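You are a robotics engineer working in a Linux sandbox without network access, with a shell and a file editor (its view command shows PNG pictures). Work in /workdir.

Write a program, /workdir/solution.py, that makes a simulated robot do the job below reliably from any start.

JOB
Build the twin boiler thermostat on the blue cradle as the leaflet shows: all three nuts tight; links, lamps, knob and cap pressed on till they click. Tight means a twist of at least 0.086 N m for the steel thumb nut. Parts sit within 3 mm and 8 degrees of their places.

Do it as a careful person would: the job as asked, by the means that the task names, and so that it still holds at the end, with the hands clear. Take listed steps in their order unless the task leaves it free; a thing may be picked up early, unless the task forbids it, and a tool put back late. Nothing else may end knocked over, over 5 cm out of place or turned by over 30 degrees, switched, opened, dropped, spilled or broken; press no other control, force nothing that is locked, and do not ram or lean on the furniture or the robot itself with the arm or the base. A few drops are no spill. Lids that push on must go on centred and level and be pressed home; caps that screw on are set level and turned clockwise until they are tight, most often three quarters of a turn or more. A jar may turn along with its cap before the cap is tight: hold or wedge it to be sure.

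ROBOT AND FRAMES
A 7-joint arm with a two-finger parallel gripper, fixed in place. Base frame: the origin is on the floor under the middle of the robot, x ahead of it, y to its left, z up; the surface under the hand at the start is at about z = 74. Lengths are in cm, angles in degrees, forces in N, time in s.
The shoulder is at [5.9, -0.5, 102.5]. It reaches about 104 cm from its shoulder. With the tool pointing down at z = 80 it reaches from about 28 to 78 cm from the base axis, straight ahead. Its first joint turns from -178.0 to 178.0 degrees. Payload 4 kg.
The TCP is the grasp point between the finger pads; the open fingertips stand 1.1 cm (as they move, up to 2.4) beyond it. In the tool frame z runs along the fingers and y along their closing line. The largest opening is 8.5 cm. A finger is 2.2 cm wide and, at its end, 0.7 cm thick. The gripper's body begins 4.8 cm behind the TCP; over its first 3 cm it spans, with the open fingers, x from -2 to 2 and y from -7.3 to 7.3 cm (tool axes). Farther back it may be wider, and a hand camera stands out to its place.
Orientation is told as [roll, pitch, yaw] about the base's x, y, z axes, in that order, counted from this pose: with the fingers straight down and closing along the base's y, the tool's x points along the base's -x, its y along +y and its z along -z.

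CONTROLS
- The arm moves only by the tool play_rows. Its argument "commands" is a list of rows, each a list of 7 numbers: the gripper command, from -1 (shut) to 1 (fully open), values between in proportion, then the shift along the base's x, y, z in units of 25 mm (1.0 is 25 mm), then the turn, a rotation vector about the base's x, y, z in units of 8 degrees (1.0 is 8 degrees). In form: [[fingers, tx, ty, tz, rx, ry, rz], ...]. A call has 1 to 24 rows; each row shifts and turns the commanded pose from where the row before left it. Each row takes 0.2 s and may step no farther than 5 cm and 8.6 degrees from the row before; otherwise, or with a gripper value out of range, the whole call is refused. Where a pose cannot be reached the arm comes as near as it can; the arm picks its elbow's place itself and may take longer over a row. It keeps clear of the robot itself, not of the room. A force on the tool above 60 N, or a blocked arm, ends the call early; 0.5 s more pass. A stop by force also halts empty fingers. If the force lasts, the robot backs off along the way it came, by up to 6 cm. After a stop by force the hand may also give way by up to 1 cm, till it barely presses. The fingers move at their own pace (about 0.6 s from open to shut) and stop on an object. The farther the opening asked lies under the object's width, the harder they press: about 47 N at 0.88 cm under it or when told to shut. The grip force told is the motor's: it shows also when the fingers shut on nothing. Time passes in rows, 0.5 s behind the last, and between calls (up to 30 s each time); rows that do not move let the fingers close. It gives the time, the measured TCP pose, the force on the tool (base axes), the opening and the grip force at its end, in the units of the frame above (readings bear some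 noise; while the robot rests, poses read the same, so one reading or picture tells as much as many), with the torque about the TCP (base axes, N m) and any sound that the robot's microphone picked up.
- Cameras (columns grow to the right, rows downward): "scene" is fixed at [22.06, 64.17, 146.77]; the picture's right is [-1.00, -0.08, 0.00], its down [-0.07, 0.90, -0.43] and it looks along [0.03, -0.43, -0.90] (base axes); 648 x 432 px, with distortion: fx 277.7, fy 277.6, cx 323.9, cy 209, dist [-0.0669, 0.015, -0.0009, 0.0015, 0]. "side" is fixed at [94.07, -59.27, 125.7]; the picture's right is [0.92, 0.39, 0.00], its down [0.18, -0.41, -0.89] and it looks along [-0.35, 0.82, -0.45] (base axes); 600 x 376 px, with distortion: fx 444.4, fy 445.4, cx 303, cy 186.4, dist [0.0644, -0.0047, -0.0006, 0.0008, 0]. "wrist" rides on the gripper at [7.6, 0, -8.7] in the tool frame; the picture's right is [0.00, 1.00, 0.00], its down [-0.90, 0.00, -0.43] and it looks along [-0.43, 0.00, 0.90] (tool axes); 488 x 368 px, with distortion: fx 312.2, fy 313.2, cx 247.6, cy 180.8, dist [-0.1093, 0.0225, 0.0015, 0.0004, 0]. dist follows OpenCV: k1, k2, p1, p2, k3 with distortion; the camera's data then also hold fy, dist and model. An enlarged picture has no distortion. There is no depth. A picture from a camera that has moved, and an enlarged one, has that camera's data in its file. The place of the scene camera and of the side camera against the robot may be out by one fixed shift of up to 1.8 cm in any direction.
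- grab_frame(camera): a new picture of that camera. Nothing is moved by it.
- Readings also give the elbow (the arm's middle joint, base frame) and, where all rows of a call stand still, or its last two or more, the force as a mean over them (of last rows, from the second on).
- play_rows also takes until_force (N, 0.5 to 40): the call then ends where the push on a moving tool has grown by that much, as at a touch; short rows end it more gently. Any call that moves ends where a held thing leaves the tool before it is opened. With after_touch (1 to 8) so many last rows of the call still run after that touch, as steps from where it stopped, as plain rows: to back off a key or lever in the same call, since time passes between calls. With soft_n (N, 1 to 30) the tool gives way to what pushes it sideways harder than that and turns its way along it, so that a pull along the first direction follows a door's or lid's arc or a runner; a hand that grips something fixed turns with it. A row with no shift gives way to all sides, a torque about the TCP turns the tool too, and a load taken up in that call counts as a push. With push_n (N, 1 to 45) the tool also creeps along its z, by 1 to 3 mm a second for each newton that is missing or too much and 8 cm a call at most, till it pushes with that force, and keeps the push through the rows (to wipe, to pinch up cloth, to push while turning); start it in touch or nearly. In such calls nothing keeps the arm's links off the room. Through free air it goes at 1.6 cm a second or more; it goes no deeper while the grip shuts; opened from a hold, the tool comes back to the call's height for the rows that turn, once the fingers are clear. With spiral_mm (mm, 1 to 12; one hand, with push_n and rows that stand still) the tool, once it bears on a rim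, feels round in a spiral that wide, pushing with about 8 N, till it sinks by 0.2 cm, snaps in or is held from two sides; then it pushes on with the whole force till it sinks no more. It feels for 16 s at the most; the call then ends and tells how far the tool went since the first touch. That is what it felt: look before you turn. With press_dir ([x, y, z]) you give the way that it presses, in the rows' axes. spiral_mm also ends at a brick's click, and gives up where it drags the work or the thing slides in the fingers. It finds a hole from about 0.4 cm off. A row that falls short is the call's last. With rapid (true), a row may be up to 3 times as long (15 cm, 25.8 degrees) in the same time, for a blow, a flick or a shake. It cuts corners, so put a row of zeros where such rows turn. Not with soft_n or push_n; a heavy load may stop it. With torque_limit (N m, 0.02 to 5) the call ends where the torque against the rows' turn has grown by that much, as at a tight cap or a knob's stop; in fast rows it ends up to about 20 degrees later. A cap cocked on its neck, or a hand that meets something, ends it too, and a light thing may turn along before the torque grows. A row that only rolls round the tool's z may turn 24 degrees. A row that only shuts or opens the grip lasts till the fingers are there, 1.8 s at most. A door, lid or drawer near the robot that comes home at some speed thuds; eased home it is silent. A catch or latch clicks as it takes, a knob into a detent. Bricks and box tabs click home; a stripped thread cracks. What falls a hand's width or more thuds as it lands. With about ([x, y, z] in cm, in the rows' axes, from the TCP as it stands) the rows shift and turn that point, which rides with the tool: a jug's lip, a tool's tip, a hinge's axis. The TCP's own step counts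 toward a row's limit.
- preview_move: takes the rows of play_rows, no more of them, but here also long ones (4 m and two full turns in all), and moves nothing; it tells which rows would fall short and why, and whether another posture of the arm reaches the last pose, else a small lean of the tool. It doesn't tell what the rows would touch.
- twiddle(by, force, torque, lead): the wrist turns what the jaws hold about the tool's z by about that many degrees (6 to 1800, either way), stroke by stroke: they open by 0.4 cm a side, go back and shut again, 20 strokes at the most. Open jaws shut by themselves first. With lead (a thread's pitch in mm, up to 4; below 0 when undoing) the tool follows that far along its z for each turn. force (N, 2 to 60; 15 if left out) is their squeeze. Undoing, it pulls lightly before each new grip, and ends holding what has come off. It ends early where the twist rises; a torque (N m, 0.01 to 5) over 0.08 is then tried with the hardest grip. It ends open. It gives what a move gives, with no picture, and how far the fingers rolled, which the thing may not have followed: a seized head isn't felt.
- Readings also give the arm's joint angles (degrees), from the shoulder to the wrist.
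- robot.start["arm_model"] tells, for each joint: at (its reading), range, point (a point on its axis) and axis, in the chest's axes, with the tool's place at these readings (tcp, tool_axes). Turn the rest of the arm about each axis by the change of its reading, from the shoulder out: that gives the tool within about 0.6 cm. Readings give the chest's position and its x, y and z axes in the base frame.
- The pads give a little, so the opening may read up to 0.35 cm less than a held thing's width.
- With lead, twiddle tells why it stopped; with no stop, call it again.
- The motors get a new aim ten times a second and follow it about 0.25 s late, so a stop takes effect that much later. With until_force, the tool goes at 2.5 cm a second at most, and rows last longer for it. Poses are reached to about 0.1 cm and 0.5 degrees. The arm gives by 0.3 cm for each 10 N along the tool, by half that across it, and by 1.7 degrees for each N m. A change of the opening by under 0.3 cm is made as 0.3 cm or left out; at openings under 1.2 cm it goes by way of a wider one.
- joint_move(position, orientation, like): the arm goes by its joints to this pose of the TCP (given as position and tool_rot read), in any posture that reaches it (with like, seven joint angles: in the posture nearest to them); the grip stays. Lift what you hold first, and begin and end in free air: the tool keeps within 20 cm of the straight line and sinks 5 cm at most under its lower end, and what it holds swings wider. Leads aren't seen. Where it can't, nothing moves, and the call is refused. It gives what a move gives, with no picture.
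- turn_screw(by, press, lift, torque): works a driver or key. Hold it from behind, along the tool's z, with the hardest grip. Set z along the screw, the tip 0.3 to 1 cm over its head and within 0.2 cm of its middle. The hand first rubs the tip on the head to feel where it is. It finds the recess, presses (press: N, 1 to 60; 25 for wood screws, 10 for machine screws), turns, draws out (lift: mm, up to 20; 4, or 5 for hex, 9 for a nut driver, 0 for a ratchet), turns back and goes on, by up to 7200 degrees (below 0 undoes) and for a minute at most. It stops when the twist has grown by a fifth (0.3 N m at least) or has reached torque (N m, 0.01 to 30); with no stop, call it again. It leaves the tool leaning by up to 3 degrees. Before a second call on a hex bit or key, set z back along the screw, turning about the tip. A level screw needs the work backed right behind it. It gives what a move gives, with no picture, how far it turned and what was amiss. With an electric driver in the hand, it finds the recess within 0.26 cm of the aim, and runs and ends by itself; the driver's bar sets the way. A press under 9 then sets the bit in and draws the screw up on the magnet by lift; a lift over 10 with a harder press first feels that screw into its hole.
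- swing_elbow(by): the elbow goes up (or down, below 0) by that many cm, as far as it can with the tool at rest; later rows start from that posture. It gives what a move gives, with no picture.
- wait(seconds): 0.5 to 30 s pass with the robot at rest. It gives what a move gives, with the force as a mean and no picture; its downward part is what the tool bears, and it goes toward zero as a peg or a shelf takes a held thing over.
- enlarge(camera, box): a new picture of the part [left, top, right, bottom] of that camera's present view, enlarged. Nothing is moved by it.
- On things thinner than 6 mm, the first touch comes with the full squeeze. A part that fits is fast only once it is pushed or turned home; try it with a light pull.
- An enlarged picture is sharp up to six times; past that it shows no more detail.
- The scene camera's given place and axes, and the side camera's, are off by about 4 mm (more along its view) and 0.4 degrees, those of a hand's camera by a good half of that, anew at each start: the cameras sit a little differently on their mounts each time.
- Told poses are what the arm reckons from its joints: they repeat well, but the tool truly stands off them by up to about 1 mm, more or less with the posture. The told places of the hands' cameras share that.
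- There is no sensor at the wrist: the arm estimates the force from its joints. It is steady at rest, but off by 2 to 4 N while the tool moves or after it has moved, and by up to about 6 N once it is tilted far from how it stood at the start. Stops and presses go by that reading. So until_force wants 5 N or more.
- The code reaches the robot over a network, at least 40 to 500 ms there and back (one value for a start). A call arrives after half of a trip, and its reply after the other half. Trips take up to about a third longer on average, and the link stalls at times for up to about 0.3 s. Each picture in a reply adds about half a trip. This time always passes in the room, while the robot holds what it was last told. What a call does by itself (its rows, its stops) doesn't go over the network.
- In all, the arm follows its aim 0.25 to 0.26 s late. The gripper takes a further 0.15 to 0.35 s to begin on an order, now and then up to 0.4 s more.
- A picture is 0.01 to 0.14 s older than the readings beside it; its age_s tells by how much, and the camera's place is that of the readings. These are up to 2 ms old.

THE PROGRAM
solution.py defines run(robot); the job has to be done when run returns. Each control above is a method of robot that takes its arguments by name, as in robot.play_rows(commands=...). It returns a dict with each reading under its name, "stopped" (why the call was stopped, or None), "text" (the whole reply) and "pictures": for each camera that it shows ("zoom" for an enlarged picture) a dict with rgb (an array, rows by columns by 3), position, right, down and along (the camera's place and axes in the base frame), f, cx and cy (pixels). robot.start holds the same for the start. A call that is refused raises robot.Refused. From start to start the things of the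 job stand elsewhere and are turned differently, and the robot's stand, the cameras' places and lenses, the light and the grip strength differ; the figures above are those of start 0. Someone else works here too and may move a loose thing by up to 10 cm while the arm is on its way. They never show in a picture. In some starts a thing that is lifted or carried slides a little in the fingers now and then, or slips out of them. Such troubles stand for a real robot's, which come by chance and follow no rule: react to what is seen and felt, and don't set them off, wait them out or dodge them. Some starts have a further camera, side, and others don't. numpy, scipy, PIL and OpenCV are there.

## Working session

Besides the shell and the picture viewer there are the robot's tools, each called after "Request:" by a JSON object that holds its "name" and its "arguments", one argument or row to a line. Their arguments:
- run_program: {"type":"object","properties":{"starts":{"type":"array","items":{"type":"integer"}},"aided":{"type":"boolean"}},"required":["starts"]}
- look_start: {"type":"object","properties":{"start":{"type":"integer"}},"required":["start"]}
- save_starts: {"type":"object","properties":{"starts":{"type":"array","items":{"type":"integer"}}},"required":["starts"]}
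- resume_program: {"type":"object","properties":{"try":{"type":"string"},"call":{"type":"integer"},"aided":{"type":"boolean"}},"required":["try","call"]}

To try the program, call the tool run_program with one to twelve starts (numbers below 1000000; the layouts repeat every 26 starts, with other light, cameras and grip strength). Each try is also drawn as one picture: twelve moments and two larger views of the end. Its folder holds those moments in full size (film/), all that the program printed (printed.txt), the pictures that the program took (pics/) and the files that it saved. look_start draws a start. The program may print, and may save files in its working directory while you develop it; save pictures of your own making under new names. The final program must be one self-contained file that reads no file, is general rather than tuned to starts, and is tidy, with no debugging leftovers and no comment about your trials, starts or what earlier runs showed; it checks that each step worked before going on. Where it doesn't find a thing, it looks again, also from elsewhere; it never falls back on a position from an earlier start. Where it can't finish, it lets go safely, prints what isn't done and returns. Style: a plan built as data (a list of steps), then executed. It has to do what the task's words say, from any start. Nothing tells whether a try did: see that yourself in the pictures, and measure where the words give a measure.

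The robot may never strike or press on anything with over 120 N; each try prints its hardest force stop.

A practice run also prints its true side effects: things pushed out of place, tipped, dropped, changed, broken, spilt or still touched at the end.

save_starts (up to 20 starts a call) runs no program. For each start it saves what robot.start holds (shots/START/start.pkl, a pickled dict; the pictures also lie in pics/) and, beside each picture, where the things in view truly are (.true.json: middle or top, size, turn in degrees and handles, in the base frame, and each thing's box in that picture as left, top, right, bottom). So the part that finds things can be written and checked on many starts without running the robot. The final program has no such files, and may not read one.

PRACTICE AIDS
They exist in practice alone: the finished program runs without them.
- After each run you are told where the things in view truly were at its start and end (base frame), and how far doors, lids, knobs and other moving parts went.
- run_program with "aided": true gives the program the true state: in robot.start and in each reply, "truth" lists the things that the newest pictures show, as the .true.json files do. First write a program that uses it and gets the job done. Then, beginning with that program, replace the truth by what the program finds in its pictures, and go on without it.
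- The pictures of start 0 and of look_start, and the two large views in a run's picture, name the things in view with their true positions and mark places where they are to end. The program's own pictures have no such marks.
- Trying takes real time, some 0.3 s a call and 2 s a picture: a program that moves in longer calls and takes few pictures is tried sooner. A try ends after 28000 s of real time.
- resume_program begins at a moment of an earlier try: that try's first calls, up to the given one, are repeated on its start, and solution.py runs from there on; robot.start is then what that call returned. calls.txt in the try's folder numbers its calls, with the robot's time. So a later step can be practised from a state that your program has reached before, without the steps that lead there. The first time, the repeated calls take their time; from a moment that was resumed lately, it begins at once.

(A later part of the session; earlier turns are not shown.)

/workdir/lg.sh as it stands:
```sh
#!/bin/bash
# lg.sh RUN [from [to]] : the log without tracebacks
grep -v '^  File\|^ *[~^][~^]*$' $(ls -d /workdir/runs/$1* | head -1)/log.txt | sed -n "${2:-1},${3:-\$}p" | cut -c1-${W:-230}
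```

```bash
cd /workdir && cat src/e_planning.py
```

```text
# ---------------------------------------------------------------------------------------------
# Choosing grips, places to regrip, and routes
# ---------------------------------------------------------------------------------------------
SPARE = 1.0          # how much wider than a thing the fingers open round it
REGRIP = 6.0         # the cost of putting a thing down to take it anew
Grips = namedtuple("Grips", "poses widths costs")


@functools.lru_cache(maxsize=None)
def swept_hand(width):
    """The room that the hand takes as it shuts on that width."""
    reach = shift(z=fingertip(width) - fingertip(width + SPARE))
    return Shape([s.placed(reach) for s in fingers(width + SPARE) + pads(width + SPARE)] + pads(width) + WRIST)


@functools.lru_cache(maxsize=None)
def feelers(shape):
    """A few points of the hand that stand for all of it in a quick test, the foremost first."""
    points = np.vstack([shape.points, shape.wire[shape.wire[:, 2] > -9]])
    points = points[np.argsort(-points[:, 2] - 0.7 * np.abs(points[:, 0]), kind="stable")]
    return points[spaced(points * np.where(points[:, 2:] > -2, 1, 0.4), 0.6, 170)].astype(np.float32)


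def blocked(hand, poses, obstacles, room):
    """For many tool poses, a quick test of whether the hand runs into something."""
    hit = np.zeros(len(poses), bool)
    for shape, T in obstacles:
        reach = shape.radius + 7 + 2 * (apply(T, shape.points)[:, 2].max() - TABLE)
        near = ~hit & (np.linalg.norm(poses[:, :3, 3] - apply(T, shape.middle), axis=1) < reach)
        if not near.any():
            continue
        points = apply((inv(T) @ poses[near]).astype(np.float32), feelers(hand))
        close = ((points > shape.low - room) & (points < shape.high + room)).all(-1)
        if close.any():
            close[close] = shape.distance(points[close]) < room
            hit[near] = close.any(1)
    return hit


def bites(face, tool, centre):
    """Places of the pad's tip (across, along) on a face, each with the cost of its hold."""
    axes = [np.linspace(a, b, int((b - a) / 0.12) + 1) for a, b in face]
    x, _, z = ((np.array(list(itertools.product(*axes))) - face.mean(1)) @ tool).T
    weight = ((centre - face.mean(1)) @ tool)[[0, 2]]
    for across in (0, -0.6, 0.6, -2, 2, -4, 4, -8, 8):
        band = np.abs(x - across) < 1.1
        for along in z[band].min() + np.array([0.4, 0.6, 0.8, 1.0, 1.3, 1.7, 2.2, 2.8, 3.4]) if band.any() else ():
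            out_x, out_z = np.abs(x - across) - 0.61, z - along + 0.49
            depth = 0.49 - np.hypot(out_x.clip(0), out_z.clip(0)) - np.maximum(out_x, out_z).clip(None, 0)
            if depth.max() > 0.3 and along < z[band].max() + 0.9:
                touch = np.c_[x, z][depth > 0]
                spread = 0.15 + norm(touch.std(0))
                yield across, along, (0.4 / depth.max() + 0.3 / spread + 0.25 * norm(touch.mean(0) - weight) / spread
                                      + abs(touch[:, 0].mean() - across))


@functools.lru_cache(maxsize=None)
def grips(name):
    """All ways to hold a thing, as tool poses in its frame; its twins give the rest."""
    found = []
    for axis, width, face in KINDS[name].pinches:
        closing, poses, costs = Y if axis is None else axis, [], []
        for tilt in range(-180, 180, 15):
            along = apply(turn(closing, tilt), X if closing[2] else -Z)
            tool = np.c_[np.cross(closing, along), closing, along]
            for across, depth, cost in bites(face, tool, mass_centre(name)):
                poses.append(pose(tool, face.mean(1) + tool @ [across, 0, depth - fingertip(width)]))
                costs.append(cost)
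        for spin in range(0, 360 // len(twins(name)), 15 if axis is None else 180):
            middle = shift(*face.mean(1))
            turned = middle @ turn(Z, spin) @ inv(middle) @ np.array(poses)
            free = ~blocked(hand_shape(width + 0.3), shift(z=TABLE) @ turned, [(SHAPES[name], shift(z=TABLE))], 0.03)
            found.append((turned[free], np.full(free.sum(), width), np.array(costs)[free]))
    return Grips(*map(np.concatenate, zip(*found)))


def efforts(name, held, at, obstacles, lean=None):
    """The cost, by twin and grip, of holding a thing at a pose; a seat allows the tool a given lean."""
    tools = (at @ twins(name))[:, None] @ held.poses
    tilt = np.degrees(np.arccos(np.clip(-tools[..., 2, 2], -1, 1)))
    cost = np.where(tilt < (lean or 76), (tilt / (lean / 2 if lean else 50)) ** 2, np.inf)
    for width in set(held.widths):
        hand, live = swept_hand(width), np.isfinite(cost) & (held.widths == width)
        poses = tools[live]
        extra = 2 * strain(poses)
        extra[(poses[:, 2, :3] @ hand.points.T).min(1, initial=9) + poses[:, 2, 3] < TABLE + 0.1] = np.inf
        free = np.isfinite(extra)
        extra[free] += np.where(blocked(hand, poses[free], obstacles, 0.08), np.inf, 0)
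        cost[live] += extra
    return cost


def room(shape, T, obstacles, far=1.0):
    """The least room round a shape at a pose."""
    far = min(far, lowest(shape, T) - TABLE)
    for obstacle in obstacles:
        far = gap((shape, T), obstacle, far) if far > 0 else far
    return far


def crowding(tool, width, obstacles, stroke):
    """The exact cost of what stands near the hand, as it comes along its axis and leaves upward."""
    least = 0.4
    for T in (tool, tool @ shift(z=-1.5), tool @ shift(z=-4), moved(tool, 1.5 * Z), moved(tool, stroke * Z)):
        least = room(swept_hand(width), T, obstacles, least)
        if least < 0.08 or not np.isfinite(strain(T)):
            return np.inf
    return 3 * (0.4 - least)


def holders(thing, things):
    """The things in whose holes a thing stands, or on whose pins."""
    return [t for t in things if t is not thing and (t.built_in or t.name == "rack") and abs(thing.pose[2, 2]) > 0.9
            and gap((thing.shape, thing.pose), (t.shape, t.pose)) < -0.15]


def depth_in(thing, things):
    """How far a thing must rise to be free of its holders."""
    return max([0] + [t.pose[2, 3] + t.shape.high[2] - lowest(thing.shape, thing.pose) for t in holders(thing, things)])


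def way_out(thing, things, tool=None, width=None):
    """The shifts that lift a thing to where nothing is over it, or None if it is shut in."""
    if holders(thing, things):
        return [(depth_in(thing, things) + 1.5) * thing.pose[:3, 2] * np.sign(thing.pose[2, 2])]
    movers = [(thing.shape, thing.pose)] + ([] if tool is None else [(hand_shape(width), tool)])
    pairs = [(shape, T, other, gap((shape, T), other)) for shape, T in movers
             for other in bodies(things, [thing]) if gap((shape, moved(T, 3 * Z)), other, 6) < 6]
    asides = [apply(turn(Z, bearing), [far, 0, lift])
              for far, lift, bearing in [(0, 0.5, 0), *itertools.product((1, 2, 3.5), (0.5, 1.5), range(0, 360, 45))]]
    for most, aside in itertools.product((0.5, 0.05), asides):
        if all(gap((shape, moved(T, by)), other) > min(now - 0.1 + 0.15 * max(norm(by) - 1, 0), most)
               for by in [aside * [k, k, 1] for k in (1, 0.5, 0)] + [aside + rise * Z for rise in (3, 2, 1, 0.5, 4, 5, 6)]
               for shape, T, other, now in pairs):
            return [aside[2] * Z, aside, aside + Z]
    return None


class Place(namedtuple("Place", "spot stroke lean holder sweep drop toll", defaults=[None, None, 0, 0.0, 0.0])):
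    """Where to put a thing: on the bench or on a holder.

    The stroke is how far above its spot the thing starts to meet what is there, and it may fall
    by the drop. The tool may lean by so much, and must be free to turn the thing by the sweep.
    """

    @property
    def pose(self):
        return self.holder.pose @ self.spot if self.holder else self.spot


def stations(thing, things):
    """Free places on the bench and in the rack where a thing can be let go."""
    name, shape, others = thing.name, thing.shape, bodies(things, [thing])

    def toll(T):
        return sum(2.0 * same_side_up(name, T, before) + 4.0 * (distance(T, before) < 3 and angle(T[:3, 2], before[:3, 2]) < 20)
                   for before in thing.put_down)

    grid = np.array([(x, y, TABLE + 0.15) for x in range(-20, 90, 2) for y in range(-30, 90, 2)], float)
    free = np.min([s.distance(apply(inv(T), grid)) for s, T in others] + [inland(grid, things) - 6], axis=0)
    worth = (np.minimum(free, shape.radius + 6) - 0.12 * np.abs(np.linalg.norm((grid - SHOULDER)[:, :2], axis=1) - 56)
             - 0.03 * np.linalg.norm(grid - thing.middle, axis=1))
    grid = grid[np.argsort(-worth)]
    places = []
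    for (x, y, _), rest in itertools.product(grid[spaced(grid, 5, 6 if shape.radius > 8 else 2)], rests(name)):
        period = 360 // len(twins(name)) if abs(rest.pose[2, 2]) > 0.99 else 360
        for yaw in range(0, period, 15 if shape.radius > 8 else 30):
            T = turn(Z, yaw) @ rest.pose
            T = moved(T, [x, y, TABLE] - apply(T, shape.middle) * [1, 1, 0])
            if (min(gap((shape, T), other, 1.5) for other in others) > 1.2
                    and inland(apply(T, shape.points[::4]), things).min() > 4):
                places.append(Place(T, 0.0, drop=min(0.02 * rest.steadiness, 0.5), toll=1 + 15 / rest.steadiness + toll(T)))
    for rack in (t for t in things if t.name == "rack"):
        for x, z in RACK_HOLES.get(name, ()):
            for yaw in range(0, 360 // len(twins(name)), 90):
                spot = shift(x, 0, z) @ turn(Z, yaw)
                if room(shape, rack.pose @ shift(z=0.5) @ spot, bodies(things, [thing, rack])) > 0.3:
                    places.append(Place(spot, rack.shape.high[2] - lowest(shape, spot), holder=rack, drop=0.3, toll=toll(rack.pose @ spot)))
    return places


def alike(A, B, degrees):
    """Whether two tool poses point and close nearly alike."""
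    return angle(A[:3, 2], B[:3, 2]) < degrees and abs(A[:3, 1] @ B[:3, 1]) > np.cos(np.radians(degrees))


class Prospects:
    """Where a thing can go next on its way to a seat, and what each grip is worth for that."""

    def __init__(self, thing, things, seat, detours):
        self.thing, self.obstacles, self.grips = thing, bodies(things, [thing]), grips(thing.name)
        self.places = [seat] * bool(seat) + detours
        self.costs = np.array([self.efforts(place, place.drop, place is seat or place.holder) for place in self.places])
        self.costs = self.costs.reshape(-1, len(self.grips.costs))
        self.onward = tolls = np.array([place.toll for place in self.places])
        if seat and detours:
            taking = np.array([self.efforts(place, 0.0, True) for place in detours]) + self.grips.costs
            self.onward = np.r_[0, np.full(len(detours), np.inf)]
            for _ in range(4):
                self.onward[1:] = REGRIP + tolls[1:] + (taking + self.worth()).min(1)

    def efforts(self, place, drop, crowded):
        obstacles = self.obstacles if crowded else []
        return efforts(self.thing.name, self.grips, shift(z=drop) @ place.pose, obstacles, place.lean).min(0)

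    def worth(self):
        return (self.costs + self.onward[:, None]).min(0, initial=np.inf)

    def best_place(self, grip, width, hints=None, drop=0.0):
        """The cheapest place for the thing held like this, as (cost, place, the thing's pose there).

        The thing may be let go higher than its place allows by the drop.
        """
        name, held = self.thing.name, Grips(grip[None], np.array([width]), None)
        hints = self.onward if hints is None else hints + self.onward
        best, tries = (np.inf, None, None), 0
        for k in np.argsort(hints):
            place = self.places[k]
            if hints[k] >= best[0] or tries > 12:
                break
            above = shift(z=place.drop + drop)
            costs = efforts(name, held, above @ place.pose, [], place.lean and place.lean + 10)[:, 0] + self.onward[k]
            for twin in np.argsort(costs):
                if costs[twin] < best[0]:
                    T, tries = place.pose @ twins(name)[twin], tries + 0.25
                    tools = [above @ T @ turn(Z, -a) @ grip for a in range(0, place.sweep + 1, 50)]
                    cost = costs[twin] + max(crowding(tool, width, self.obstacles, place.stroke + 1.5) + strain(tool)
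                                             for tool in tools)
                    best = min(best, (cost, place, T), key=lambda option: option[0])
        return best

    def best_grip(self, stroke, shunned=()):
        """The cheapest way to take the thing, as (cost, grip, width)."""
        thing, held = self.thing, self.grips
        now = efforts(thing.name, held, thing.pose, self.obstacles) + held.costs
        hopes = now + self.worth()
        best, verdicts, checks = (np.inf, None, None), {}, 0
        for twin, g in zip(*np.unravel_index(np.argsort(hopes, axis=None)[:6000], hopes.shape)):
            if hopes[twin, g] >= best[0] - 0.2 or checks > (150 if np.isfinite(best[0]) else 1500):
                break
            grip, width = twins(thing.name)[twin] @ held.poses[g], held.widths[g]
            if verdicts.get(g) == np.inf or any(alike(thing.pose @ grip, T, 6 + 6 * len(shunned)) for T in shunned):
                continue
            cost, checks = now[twin, g] + crowding(thing.pose @ grip, width, self.obstacles, stroke), checks + 1
            if cost < best[0] and g not in verdicts:
                fits = gap((hand_shape(width + 0.3), grip), (thing.shape, np.eye(4))) > 0.03
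                verdicts[g] = self.best_place(grip, width, self.costs[:, g])[0] if fits else np.inf
            if cost < best[0]:
                best = min(best, (cost + verdicts[g], grip, width), key=lambda option: option[0])
        return best


@functools.lru_cache(maxsize=None)
def hand_slants(spin_step):
    """Many orientations of the tool, and what each costs."""
    angles = list(itertools.product(range(0, 71, 10), range(0, 360, 15), range(0, 360, spin_step)))
    return (np.array([turn(Z, bearing) @ turn(Y, tilt) @ DOWN @ turn(Z, spin) for tilt, bearing, spin in angles]),
            np.array([(tilt / 40) ** 2 + 0.3 * bool(spin % 180) for tilt, _, spin in angles]))


def feasible(hand, tools, pains, thing, obstacles):
    """Of tool poses at a thing, those that the arm reaches and that leave room; the easiest come first."""
    pains = pains + 2 * strain(tools) + strain(shift(z=2) @ tools)
    tools = tools[np.argsort(pains)[:np.isfinite(pains).sum()]]
    tools = tools[(tools[:, 2, :3] @ hand.points.T).min(1, initial=9) + tools[:, 2, 3] > TABLE + 0.15]
    tools = tools[~blocked(hand, tools, obstacles, 0.15)]
    return tools[~blocked(hand, tools @ shift(z=-0.4), [(thing.shape, thing.pose)], 0.05)]


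def holds_on_top(thing, opening, obstacles):
    """Poses in which both fingertips bear on a thing's top, over its foot."""
    hand, shape, T = hand_shape(opening), thing.shape, thing.pose
    corners, centre = apply(T, shape.points), apply(T, mass_centre(thing.name))
    foot = cv2.convexHull(corners[corners[:, 2] < corners[:, 2].min() + 0.45, :2].astype(np.float32))
    points = apply(T, shape.skin[0][shape.skin[1] @ T[2, :3] > 0.9])
    inside = np.array([cv2.pointPolygonTest(foot, (x, y), True) for x, y, _ in points])
    costs = 0.1 * np.linalg.norm(points - centre, axis=1) - 3 * inside.clip(None, 1 + opening / 4)
    order = [k for k in np.argsort(costs) if inside[k] > opening / 4 - 0.3]
    order = [order[i] for i in spaced(points[order], 0.2 + shape.radius / 8, 8)]
    tools, pains = [], []
    for R, pain in zip(*hand_slants(180 if opening else 45)):
        tips = apply(R, hand.points)
        tips = tips[tips[:, 2] < tips[:, 2].min() + 0.05]
        for k in order:
            if not opening or shape.distance(apply(inv(T), tips - tips.mean(0) + points[k] - 0.3 * Z)).max() < -0.2:
                tools.append(moved(R, points[k] - tips.mean(0)))
                pains.append(costs[k] + pain + 8 * abs(R[2, 1]))
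    return feasible(hand, np.reshape(tools, (-1, 4, 4)), np.array(pains), thing, obstacles)


def holds_behind(thing, direction, obstacles):
    """Poses in which the shut fingertips stand behind a thing, ready to push it in a level direction."""
    hand, (turns, costs), frame = hand_shape(0.0), hand_slants(45), np.c_[direction, np.cross(Z, direction), Z]
    body = apply(thing.pose, thing.shape.skin[0]) @ frame
    middle, floor, top = apply(thing.pose, mass_centre(thing.name)) @ frame[:, 1], body[:, 2].min(), body[:, 2].max()
    tips = apply(turns, hand.wire[hand.wire[:, 2] > fingertip(0) - 2][::2]) @ frame
    sole, tools, pains = tips[..., 2].min(1), [], []
    for rise in (0.25, min(0.62 * (top - floor), 1.5)):
        front = np.where(tips[..., 2] < sole[:, None] + top - floor - rise, tips[..., 0], -np.inf)
        lead = front > front.max(1, keepdims=True) - 0.25
        rear = body[(np.abs(body[:, 1] - middle) < 1.1) & (body[:, 2] > floor + rise), 0].min(initial=body[:, 0].max())
        for aside in (0, -0.7, 0.7):
            across = middle + aside - (tips[..., 1] * lead).sum(1) / lead.sum(1)
            tools.append(turns.copy())
            tools[-1][:, :3, 3] = np.c_[rear - 0.15 - front.max(1), across, floor + rise - sole] @ frame.T
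            pains.append(costs + 0.5 * rise + abs(aside))
    tools = feasible(hand, np.concatenate(tools), np.concatenate(pains), thing, obstacles)
    return tools[~blocked(hand, tools @ shift(z=-3), [(thing.shape, thing.pose), *obstacles], 0.1)]


def hardship(name, T, obstacles, tries=0):
    """The cost of taking a thing at a pose, by the quick test or by so many exact ones.

    Where it cannot be taken, the cost falls toward the middle of the arm's reach.
    """
    held = grips(name)
    costs = efforts(name, held, T, obstacles) + held.costs
    best = zip(*np.unravel_index(np.argsort(costs, axis=None)[:tries], costs.shape))
    exact = [costs[twin, g] + crowding(T @ twins(name)[twin] @ held.poses[g], held.widths[g], obstacles, 1.5)
             for twin, g in best if np.isfinite(costs[twin, g])]
    return min(*(exact or [costs.min()]), 30 + abs(norm(T[:3, 3] - SHOULDER) - 65) / 2)


def slides(thing, things, curls):
    """The free ways for a thing to slide, straight or turning by so many degrees a cm; each is its motions, a cm apart."""
    shape, T = thing.shape, moved(thing.pose, 0.1 * Z)
    floors = [(other, min(gap((shape, T), other), 0.5) - 0.15) for other in bodies(things, [thing])]
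    for curl, bearing in itertools.product(curls, range(0, 360, 20 if any(curls) else 10)):
        way = [np.eye(4)]
        for far in range(1, 25 if any(curls) else 16):
            motion = moved(spun(np.eye(4), curl * far * Z, thing.middle), apply(turn(Z, bearing), far * X))
            if (inland(apply(motion, thing.middle), things) < min(5, inland(thing.middle, things))
                    or any(gap((shape, motion @ T), other) < least - 0.03 * far for other, least in floors)):
                break
            way = way + [motion]
            if far in (2, 3, 5, 8, 11, 15, 19, 24):
                yield way, curl


Drag = namedtuple("Drag", "tool opening way pressing")


def best_drag(thing, things, tried):
    """How to slide a thing to where it is easier to take, but not as was tried before."""
    name, obstacles, height = thing.name, bodies(things, [thing]), np.ptp(apply(thing.pose, thing.shape.points)[:, 2])
    opening = 4.0 if thing.shape.radius > 8 and len(holds_on_top(thing, 4.0, obstacles)) else 0.0
    on_top = holds_on_top(thing, opening, obstacles)
    behind = functools.lru_cache(maxsize=None)(lambda *direction: holds_behind(thing, direction, obstacles))

    def cost(way, curl, tries=0):
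        ends = [way[-1], way[int(0.75 * (len(way) - 1))]]
        been = sum(distance(T, ends[0] @ thing.pose) + norm(turn_between(T, ends[0] @ thing.pose)) / 3 < 2.5
                   for T in thing.dragged_from)
        return (max(hardship(name, M @ thing.pose, obstacles, tries) for M in ends)
                + len(way) * (0.15 + 0.05 * abs(curl)) + 3 * been)

    def drags(way, curl):
        kinds = [(on_top, opening, True)] + [(behind(*way[1][:3, 3]), 0.0, False)] * (not curl)
        for tools, width, pressing in kinds:
            hand, motions = hand_shape(width), way[::-2] + [shift(z=3) @ M for M in (way[0], way[-1])] * pressing
            for M in motions:
                tools = tools[np.isfinite(strain(M @ tools))]
                tools = tools[~blocked(hand, M @ tools, obstacles, 0.15)]
            for tool in tools[:12]:
                if (gap((hand, moved(tool, 0.3 * pressing * Z)), (thing.shape, thing.pose)) > 0.1
                        and all(room(hand, M @ tool, obstacles) > 0.12 for M in motions)):
                    again = sum(old.pressing == pressing and distance(old.tool, tool) < 2.5
                                and 1 + (angle(old.way[1][:3, 3], way[1][:3, 3]) < 35) for old in tried)
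                    doubt = height / 2 + 8 * abs(tool[2, 1]) if pressing else 1 + thing.shape.radius / 3
                    yield doubt + 2 * again, Drag(tool, width, way, pressing)
                    break

    options = [(cost(*slide), slide) for slide in slides(thing, things, (0, -1.5, 1.5, -3, 3) if opening else (0,))]
    best = (hardship(name, thing.pose, obstacles, 10) + 8, None)
    for hope, slide in sorted(options, key=lambda option: option[0])[:90]:
        for toll, drag in drags(*slide) if hope < best[0] else ():
            best = min(best, (cost(*slide, 10) + toll, drag), key=lambda option: option[0])
    return best[1]


def wrist_path(poses):
    """Tool poses, a row apart, that take the wrist and its joints evenly through the given poses."""
    def coordinates(T):
        x, y, z = T[:3, 3] - HAND * T[:3, 2] - SHOULDER
        return np.r_[np.hypot(x, y), z, posture(T)[1]]

    path = []
    for A, B in zip(poses, poses[1:]):
        if A is B:
            continue
        a, b = coordinates(A), coordinates(B)
        count = int(max(distance(A, B) / 3, np.abs(a - b).max() / 7)) + 1
        for radius, z, *angles in np.linspace(a, b, count + 1)[1:-1]:
            R = orientation(angles)
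            path.append(pose(R, SHOULDER + apply(turn(Z, angles[0]), [radius, 0, z]) + HAND * R[:, 2]))
        path.append(B)
    return path


def raised(T, height):
    """The tool pose with its TCP at least that high, drawn in and set upright as far as the arm asks."""
    T = moved(T, max(height - T[2, 3], 0) * Z)
    for _ in range(20):
        wrist = T[:3, 3] - HAND * T[:3, 2] - SHOULDER
        beyond = norm(wrist[:2]) - np.sqrt(max(72.5 ** 2 - wrist[2] ** 2, 30 ** 2))
        near = moved(T, -max(beyond, 0) * unit(wrist * [1, 1, 0]))
        if supple(near, 0):
            break
        T = spun(T, 0.12 * swing(T[:3, 2], -Z), T[:3, 3])
    return near


def route(start, goal, movers, obstacles):
    """A clear way for the tool, as low as may be. Movers are (shape, pose on the tool) pairs."""
    def margin(T):
        return min(room(shape, T @ on_tool, obstacles, 2.0) for shape, on_tool in movers)

    def drawn_in(T, by):
        return moved(T, -by * unit((T[:3, 3] - SHOULDER) * [1, 1, 0]))

    def need(T, most):
        return min([2.0] + [min(m, most) - 0.1 + 0.15 * norm(T[:2, 3] - end[:2, 3]) for end, m in ends])

    ends = [(T, margin(T)) for T in (start, goal)]
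    heights = [(h, h) for h in (0, 12, 15, 18, 21, 24, 28, 33, 40, 48)]
    if len(movers) > 1:
        heights += itertools.permutations((7, 10, 13, 16, 19, 22), 2)
    sidesteps = [moved(start, apply(turn(Z, bearing), 2 * X)) for bearing in range(0, 360, 45)]
    for first in [start] + sorted((T for T in sidesteps if margin(T) > 0.15), key=margin, reverse=True):
        for most, inward, pair in itertools.product((2.0, 0.5, 0.15), (0, 6, 14), sorted(heights, key=sum)):
            high = [raised(T, TABLE + height) for T, height in zip((first, goal), pair)]
            path = wrist_path([start, first, high[0], *(drawn_in(T, inward) for T in high if inward), high[1], goal])
            if (most < 0.2 or all(supple(T, 4) for T in path)) and all(margin(T) >= need(T, most) for T in path):
                return path
    raise Trouble("there is no clear way for the hand")
```

```bash
cd /workdir && n=$(grep -n "DROP" runs/034_start30/log.txt | head -1 | cut -d: -f1); W=190 ./lg.sh 034_start30 $((n-14)) $((n+85)) | sed 's/^ *//; s/ e \[[^]]*\]//'
```

```text
f141 nut q0.68 s0.64 v1.00 [ 0.   -0.03 -0.09 -0.07  0.57  0.19]
STATE 13 call 421
> do hood (1125s)
> carry hood (1125s)
> take hood (1125s)
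#422 play 11  t901 [70.77, 39.61, 83.07] F [0.9, 0.4, -2.4] w 6.79 0.1 j3 19 
f142 hood q0.89 s0.97 v0.84 [-0.05  0.1   0.22 -0.11 -0.03  0.51]
f143 hood q0.89 s0.97 v0.85 [ 0.01 -0.    0.08 -0.   -0.   -0.  ]
#424 play 1  t903 [71.77, 38.99, 81.13] F [-0.6, 0.1, -1.4] w 6.79 0.0 j3 19 
#425 play 6 {'until_force': 9} t905 [72.78, 38.25, 78.87] F [-0.6, -0.8, -1.1] w 6.79 0.1 j3 19 
#426 play 2  t906 [72.78, 38.26, 78.94] F [-0.4, -1.2, -3.1] w 5.8 40.0 j3 19 
#427 play 4  t908 [72.79, 38.24, 80.4] F [-0.4, -0.1, -4.7] w 5.8 40.4 j3 19 
> bring (1135s)
#428 play 9  t911 [68.61, 34.46, 104.37] F [-0.5, -0.4, -2.8] w 5.8 40.5 j3 19 
DROP 8 40 [ 68.61  34.46 104.37]
#429 play 2  t913 [68.65, 34.5, 104.44] F [-0.2, -0.1, -1.3] w 7.31 0.0 j3 19 heard: thud
#430 play 2  t915 [68.65, 34.5, 104.43] F [-0.2, -0.1, -1.2] w 4.93 0.1 j3 19 
#431 play 24  t920 [48.82, 33.95, 104.9] F [-0.4, 0.5, -0.8] w 4.93 0.1 j3 -26 
#432 play 8  t923 [45.92, 34.87, 97.25] F [-2.0, 0.6, -0.3] w 4.93 0.0 j3 -36 
! bring the hood slipped out of the fingers
! carry the hood slipped out of the fingers
! do the hood slipped out of the fingers
> do hood (1148s)
> look_round (1148s)
#433 play 19  t928 [42.03, 31.55, 100.76] F [-2.3, 1.8, -1.0] w 4.93 0.0 j3 -6 
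#434 play 2  t930 [42.03, 31.55, 100.76] F [-2.2, 1.9, -1.1] w 8.53 0.1 j3 -6 
find hood (True,) [0.17, 0.13, 0.13] [47.63 47.62 89.68] [-0.82  0.18 -0.54]
stock: dropped [] missing ['hood']
> survey (1156s)
#438 play 12  t935 [55.53, 6.95, 107.49] F [-1.8, 1.7, -1.0] w 8.53 0.0 j3 8 
#442 play 12  t939 [43.09, 33.51, 107.44] F [1.2, 0.4, -2.4] w 8.53 0.1 j3 -8 
#446 play 12  t943 [18.01, 48.52, 107.45] F [-1.1, 0.5, 0.5] w 8.53 0.1 j3 -20 
#450 play 9  t947 [18.17, 68.84, 106.58] F [0.3, 2.2, -1.7] w 8.53 0.0 j3 -18 
#454 play 13  t952 [46.1, 57.4, 106.61] F [-0.2, 2.4, -2.8] w 8.53 0.0 j3 -13 
#458 play 13  t956 [67.75, 32.82, 106.59] F [0.7, 3.0, -1.8] w 8.53 0.1 j3 -7 
#462 play 13  t960 [75.85, 2.43, 106.59] F [-0.6, 2.5, -0.9] w 8.53 0.1 j3 -0 
find hood (True,) [0.75, 0.75, 0.75] [76.58 50.35 76.98] [-0.01 -1.   -0.  ]
stock: dropped [] missing []
> examine hood (1188s)
#466 play 18  t972 [71.11, 46.54, 94.87] F [-1.2, 1.7, -1.6] w 8.53 0.1 j3 -6 
find hood (True,) [0.85, 0.82, 0.69] [76.59 50.27 77.19] [-0.02  1.   -0.02]
#468 play 5  t976 [70.4, 45.88, 91.13] F [-2.1, 3.5, -0.8] w 8.53 0.0 j3 -5 
f144 hood q0.75 s0.72 v1.00 [-0.04  0.04 -0.03 -1.01 -1.29 -0.05]
f145 hood q0.75 s0.72 v1.00 [-0.04  0.04 -0.03 -1.01 -1.29 -0.05]
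f146 hood q0.76 s0.75 v1.00 [-0.03  0.02  0.04 -0.23 -0.29 -0.05]
f147 hood q0.76 s0.75 v1.00 [-0.03  0.02  0.04 -0.23 -0.29 -0.05]
f148 hood q0.61 s0.45 v1.00 [ 0.07 -0.01  0.44 -0.78 -4.16 -0.11]
f149 hood q0.61 s0.45 v1.00 [ 0.07 -0.01  0.44 -0.78 -4.16 -0.11]
f150 hood q0.76 s0.75 v1.00 [-0.03 -0.04  0.24  0.17 -0.3   0.09]
f151 hood q0.76 s0.75 v1.00 [-0.03 -0.04  0.24  0.17 -0.3   0.09]
> carry hood (1200s)
> take hood (1200s)
> make_room hood (1200s)
> drag hood (1200s)
#470 play 5  t985 [71.97, 50.81, 87.08] F [-1.5, 2.3, -2.2] w 4.03 0.0 j3 0 
f152 hood q0.87 s0.98 v0.84 [-0.06  0.09  0.16 -0.13 -0.21  0.01]
f153 hood q0.88 s0.98 v0.85 [ 0.02 -0.    0.06 -0.   -0.   -0.03]
#472 play 4  t987 [71.85, 50.91, 83.26] F [-0.5, 2.3, -2.5] w 4.03 0.0 j3 0 
#473 play 11 {'until_force': 7} t990 [71.88, 50.94, 82.42] F [-0.6, 3.2, -0.2] w 4.09 0.0 j3 0 stopped in row 10: TOUCH
#474 play 2 {'push_n': 8, 'press_dir': [0, 0, -1]} t991 [71.91, 50.99, 82.41] F [-1.9, 2.5, 5.4] w 4.09 0.5 j3 1 
#475 play 16 {'push_n': 8, 'press_dir': [0, 0, -1]} t995 [66.13, 46.07, 82.39] F [2.0, 5.6, 8.0] w 4.09 0.4 j3 2 
#476 play 1  t996 [65.72, 45.76, 84.2] F [-0.9, 2.1, -1.6] w 4.03 0.1 j3 2 
> examine hood (1223s)
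#477 play 6  t998 [66.72, 42.65, 95.34] F [-0.4, 1.6, -1.4] w 4.03 0.1 j3 -5 
#478 play 2  t999 [66.68, 42.68, 95.36] F [-0.5, 1.8, -1.6] w 8.53 0.1 j3 -5 
find hood (True,) [0.9, 0.9, 0.9] [70.76 45.56 77.06] [ 0. -1. -0.]
#480 play 6  t1003 [68.75, 44.13, 92.06] F [1.3, 0.6, -0.5] w 8.53 0.1 j3 -5 
f154 hood q0.90 s0.98 v1.00 [-0.02 -0.04  0.03 -0.93  0.01 -0.02]
f155 hood q0.90 s0.98 v1.00 [-0.02 -0.04  0.03 -0.93  0.01 -0.02]
f156 hood q0.90 s0.98 v1.00 [-0.02 -0.01  0.03 -0.37 -0.03 -0.  ]
f157 hood q0.90 s0.98 v1.00 [-0.02 -0.01  0.03 -0.37 -0.03 -0.  ]
f158 hood q0.90 s0.98 v1.00 [-0.02 -0.03  0.02 -0.7  -0.08 -0.01]
f159 hood q0.90 s0.98 v1.00 [-0.02 -0.03  0.02 -0.7  -0.08 -0.01]
f160 hood q0.90 s0.98 v1.00 [-0.03 -0.03  0.02 -0.72 -0.09 -0.01]
f161 hood q0.90 s0.98 v1.00 [-0.03 -0.03  0.02 -0.72 -0.09 -0.01]
f162 hood q0.90 s0.98 v1.00 [-0.04  0.03  0.16 -0.37  0.37  0.58]
f163 hood q0.90 s0.98 v1.00 [-0.04  0.03  0.16 -0.37  0.37  0.58]
> make_room hood (1233s)
> drag hood (1233s)
#482 play 5  t1020 [69.65, 45.0, 87.19] F [-1.3, 1.8, -1.2] w 4.03 0.1 j3 -9 
f164 hood q0.88 s0.98 v0.80 [-0.05  0.    0.22  0.07 -0.2  -0.01]
f165 hood q0.88 s0.98 v0.80 [ 0.02 -0.03  0.06 -0.   -0.   -0.04]
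#484 play 4  t1022 [69.59, 44.99, 83.37] F [0.6, 1.8, -1.3] w 4.03 0.0 j3 -9 
#485 play 11 {'until_force': 7} t1025 [69.65, 45.05, 82.4] F [-0.3, 0.8, -2.2] w 4.03 0.4 j3 -8 stopped in row 11: TOUCH
#486 play 2 {'push_n': 8, 'press_dir': [0, 0, -1]} t1026 [69.64, 45.03, 82.38] F [-2.2, -0.5, 5.7] w 4.09 1.0 j3 -8 
#487 play 4 {'push_n': 8, 'press_dir': [0, 0, -1]} t1028 [68.41, 46.35, 82.37] F [1.2, 1.1, 9.1] w 4.09 0.9 j3 -8 
#488 play 1  t1030 [68.09, 46.28, 84.27] F [-0.5, 2.8, -0.5] w 4.03 0.0 j3 -8 
> examine hood (1267s)
#489 play 6  t1031 [65.34, 43.9, 95.17] F [-0.3, 2.4, -1.5] w 4.03 0.0 j3 -5 
#490 play 2  t1033 [65.36, 43.87, 95.2] F [-0.4, 2.4, -1.5] w 8.53 0.1 j3 -5 
find hood (True,) [0.9, 0.9, 0.9] [69.76 46.75 77.08] [-0.   -1.   -0.01]
#492 play 6  t1037 [67.74, 45.25, 92.03] F [-0.3, 1.9, 0.4] w 8.53 0.1 j3 -4 
f166 hood q0.90 s0.98 v1.00 [-0.   -0.02  0.05 -0.18 -0.14 -0.01]
f167 hood q0.90 s0.98 v1.00 [-0.   -0.02  0.05 -0.18 -0.14 -0.01]
f168 hood q0.90 s0.98 v1.00 [-0.01 -0.03  0.04 -0.5  -0.09 -0.02]
f169 hood q0.90 s0.98 v1.00 [-0.01 -0.03  0.04 -0.5  -0.09 -0.02]
f170 hood q0.90 s0.99 v1.00 [-0.01 -0.03  0.03 -0.5  -0.22 -0.02]
f171 hood q0.90 s0.99 v1.00 [-0.01 -0.03  0.03 -0.5  -0.22 -0.02]
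f172 hood q0.90 s0.99 v1.00 [-0.01 -0.02  0.03 -0.39 -0.25 -0.02]
f173 hood q0.90 s0.99 v1.00 [-0.01 -0.02  0.03 -0.39 -0.25 -0.02]
```

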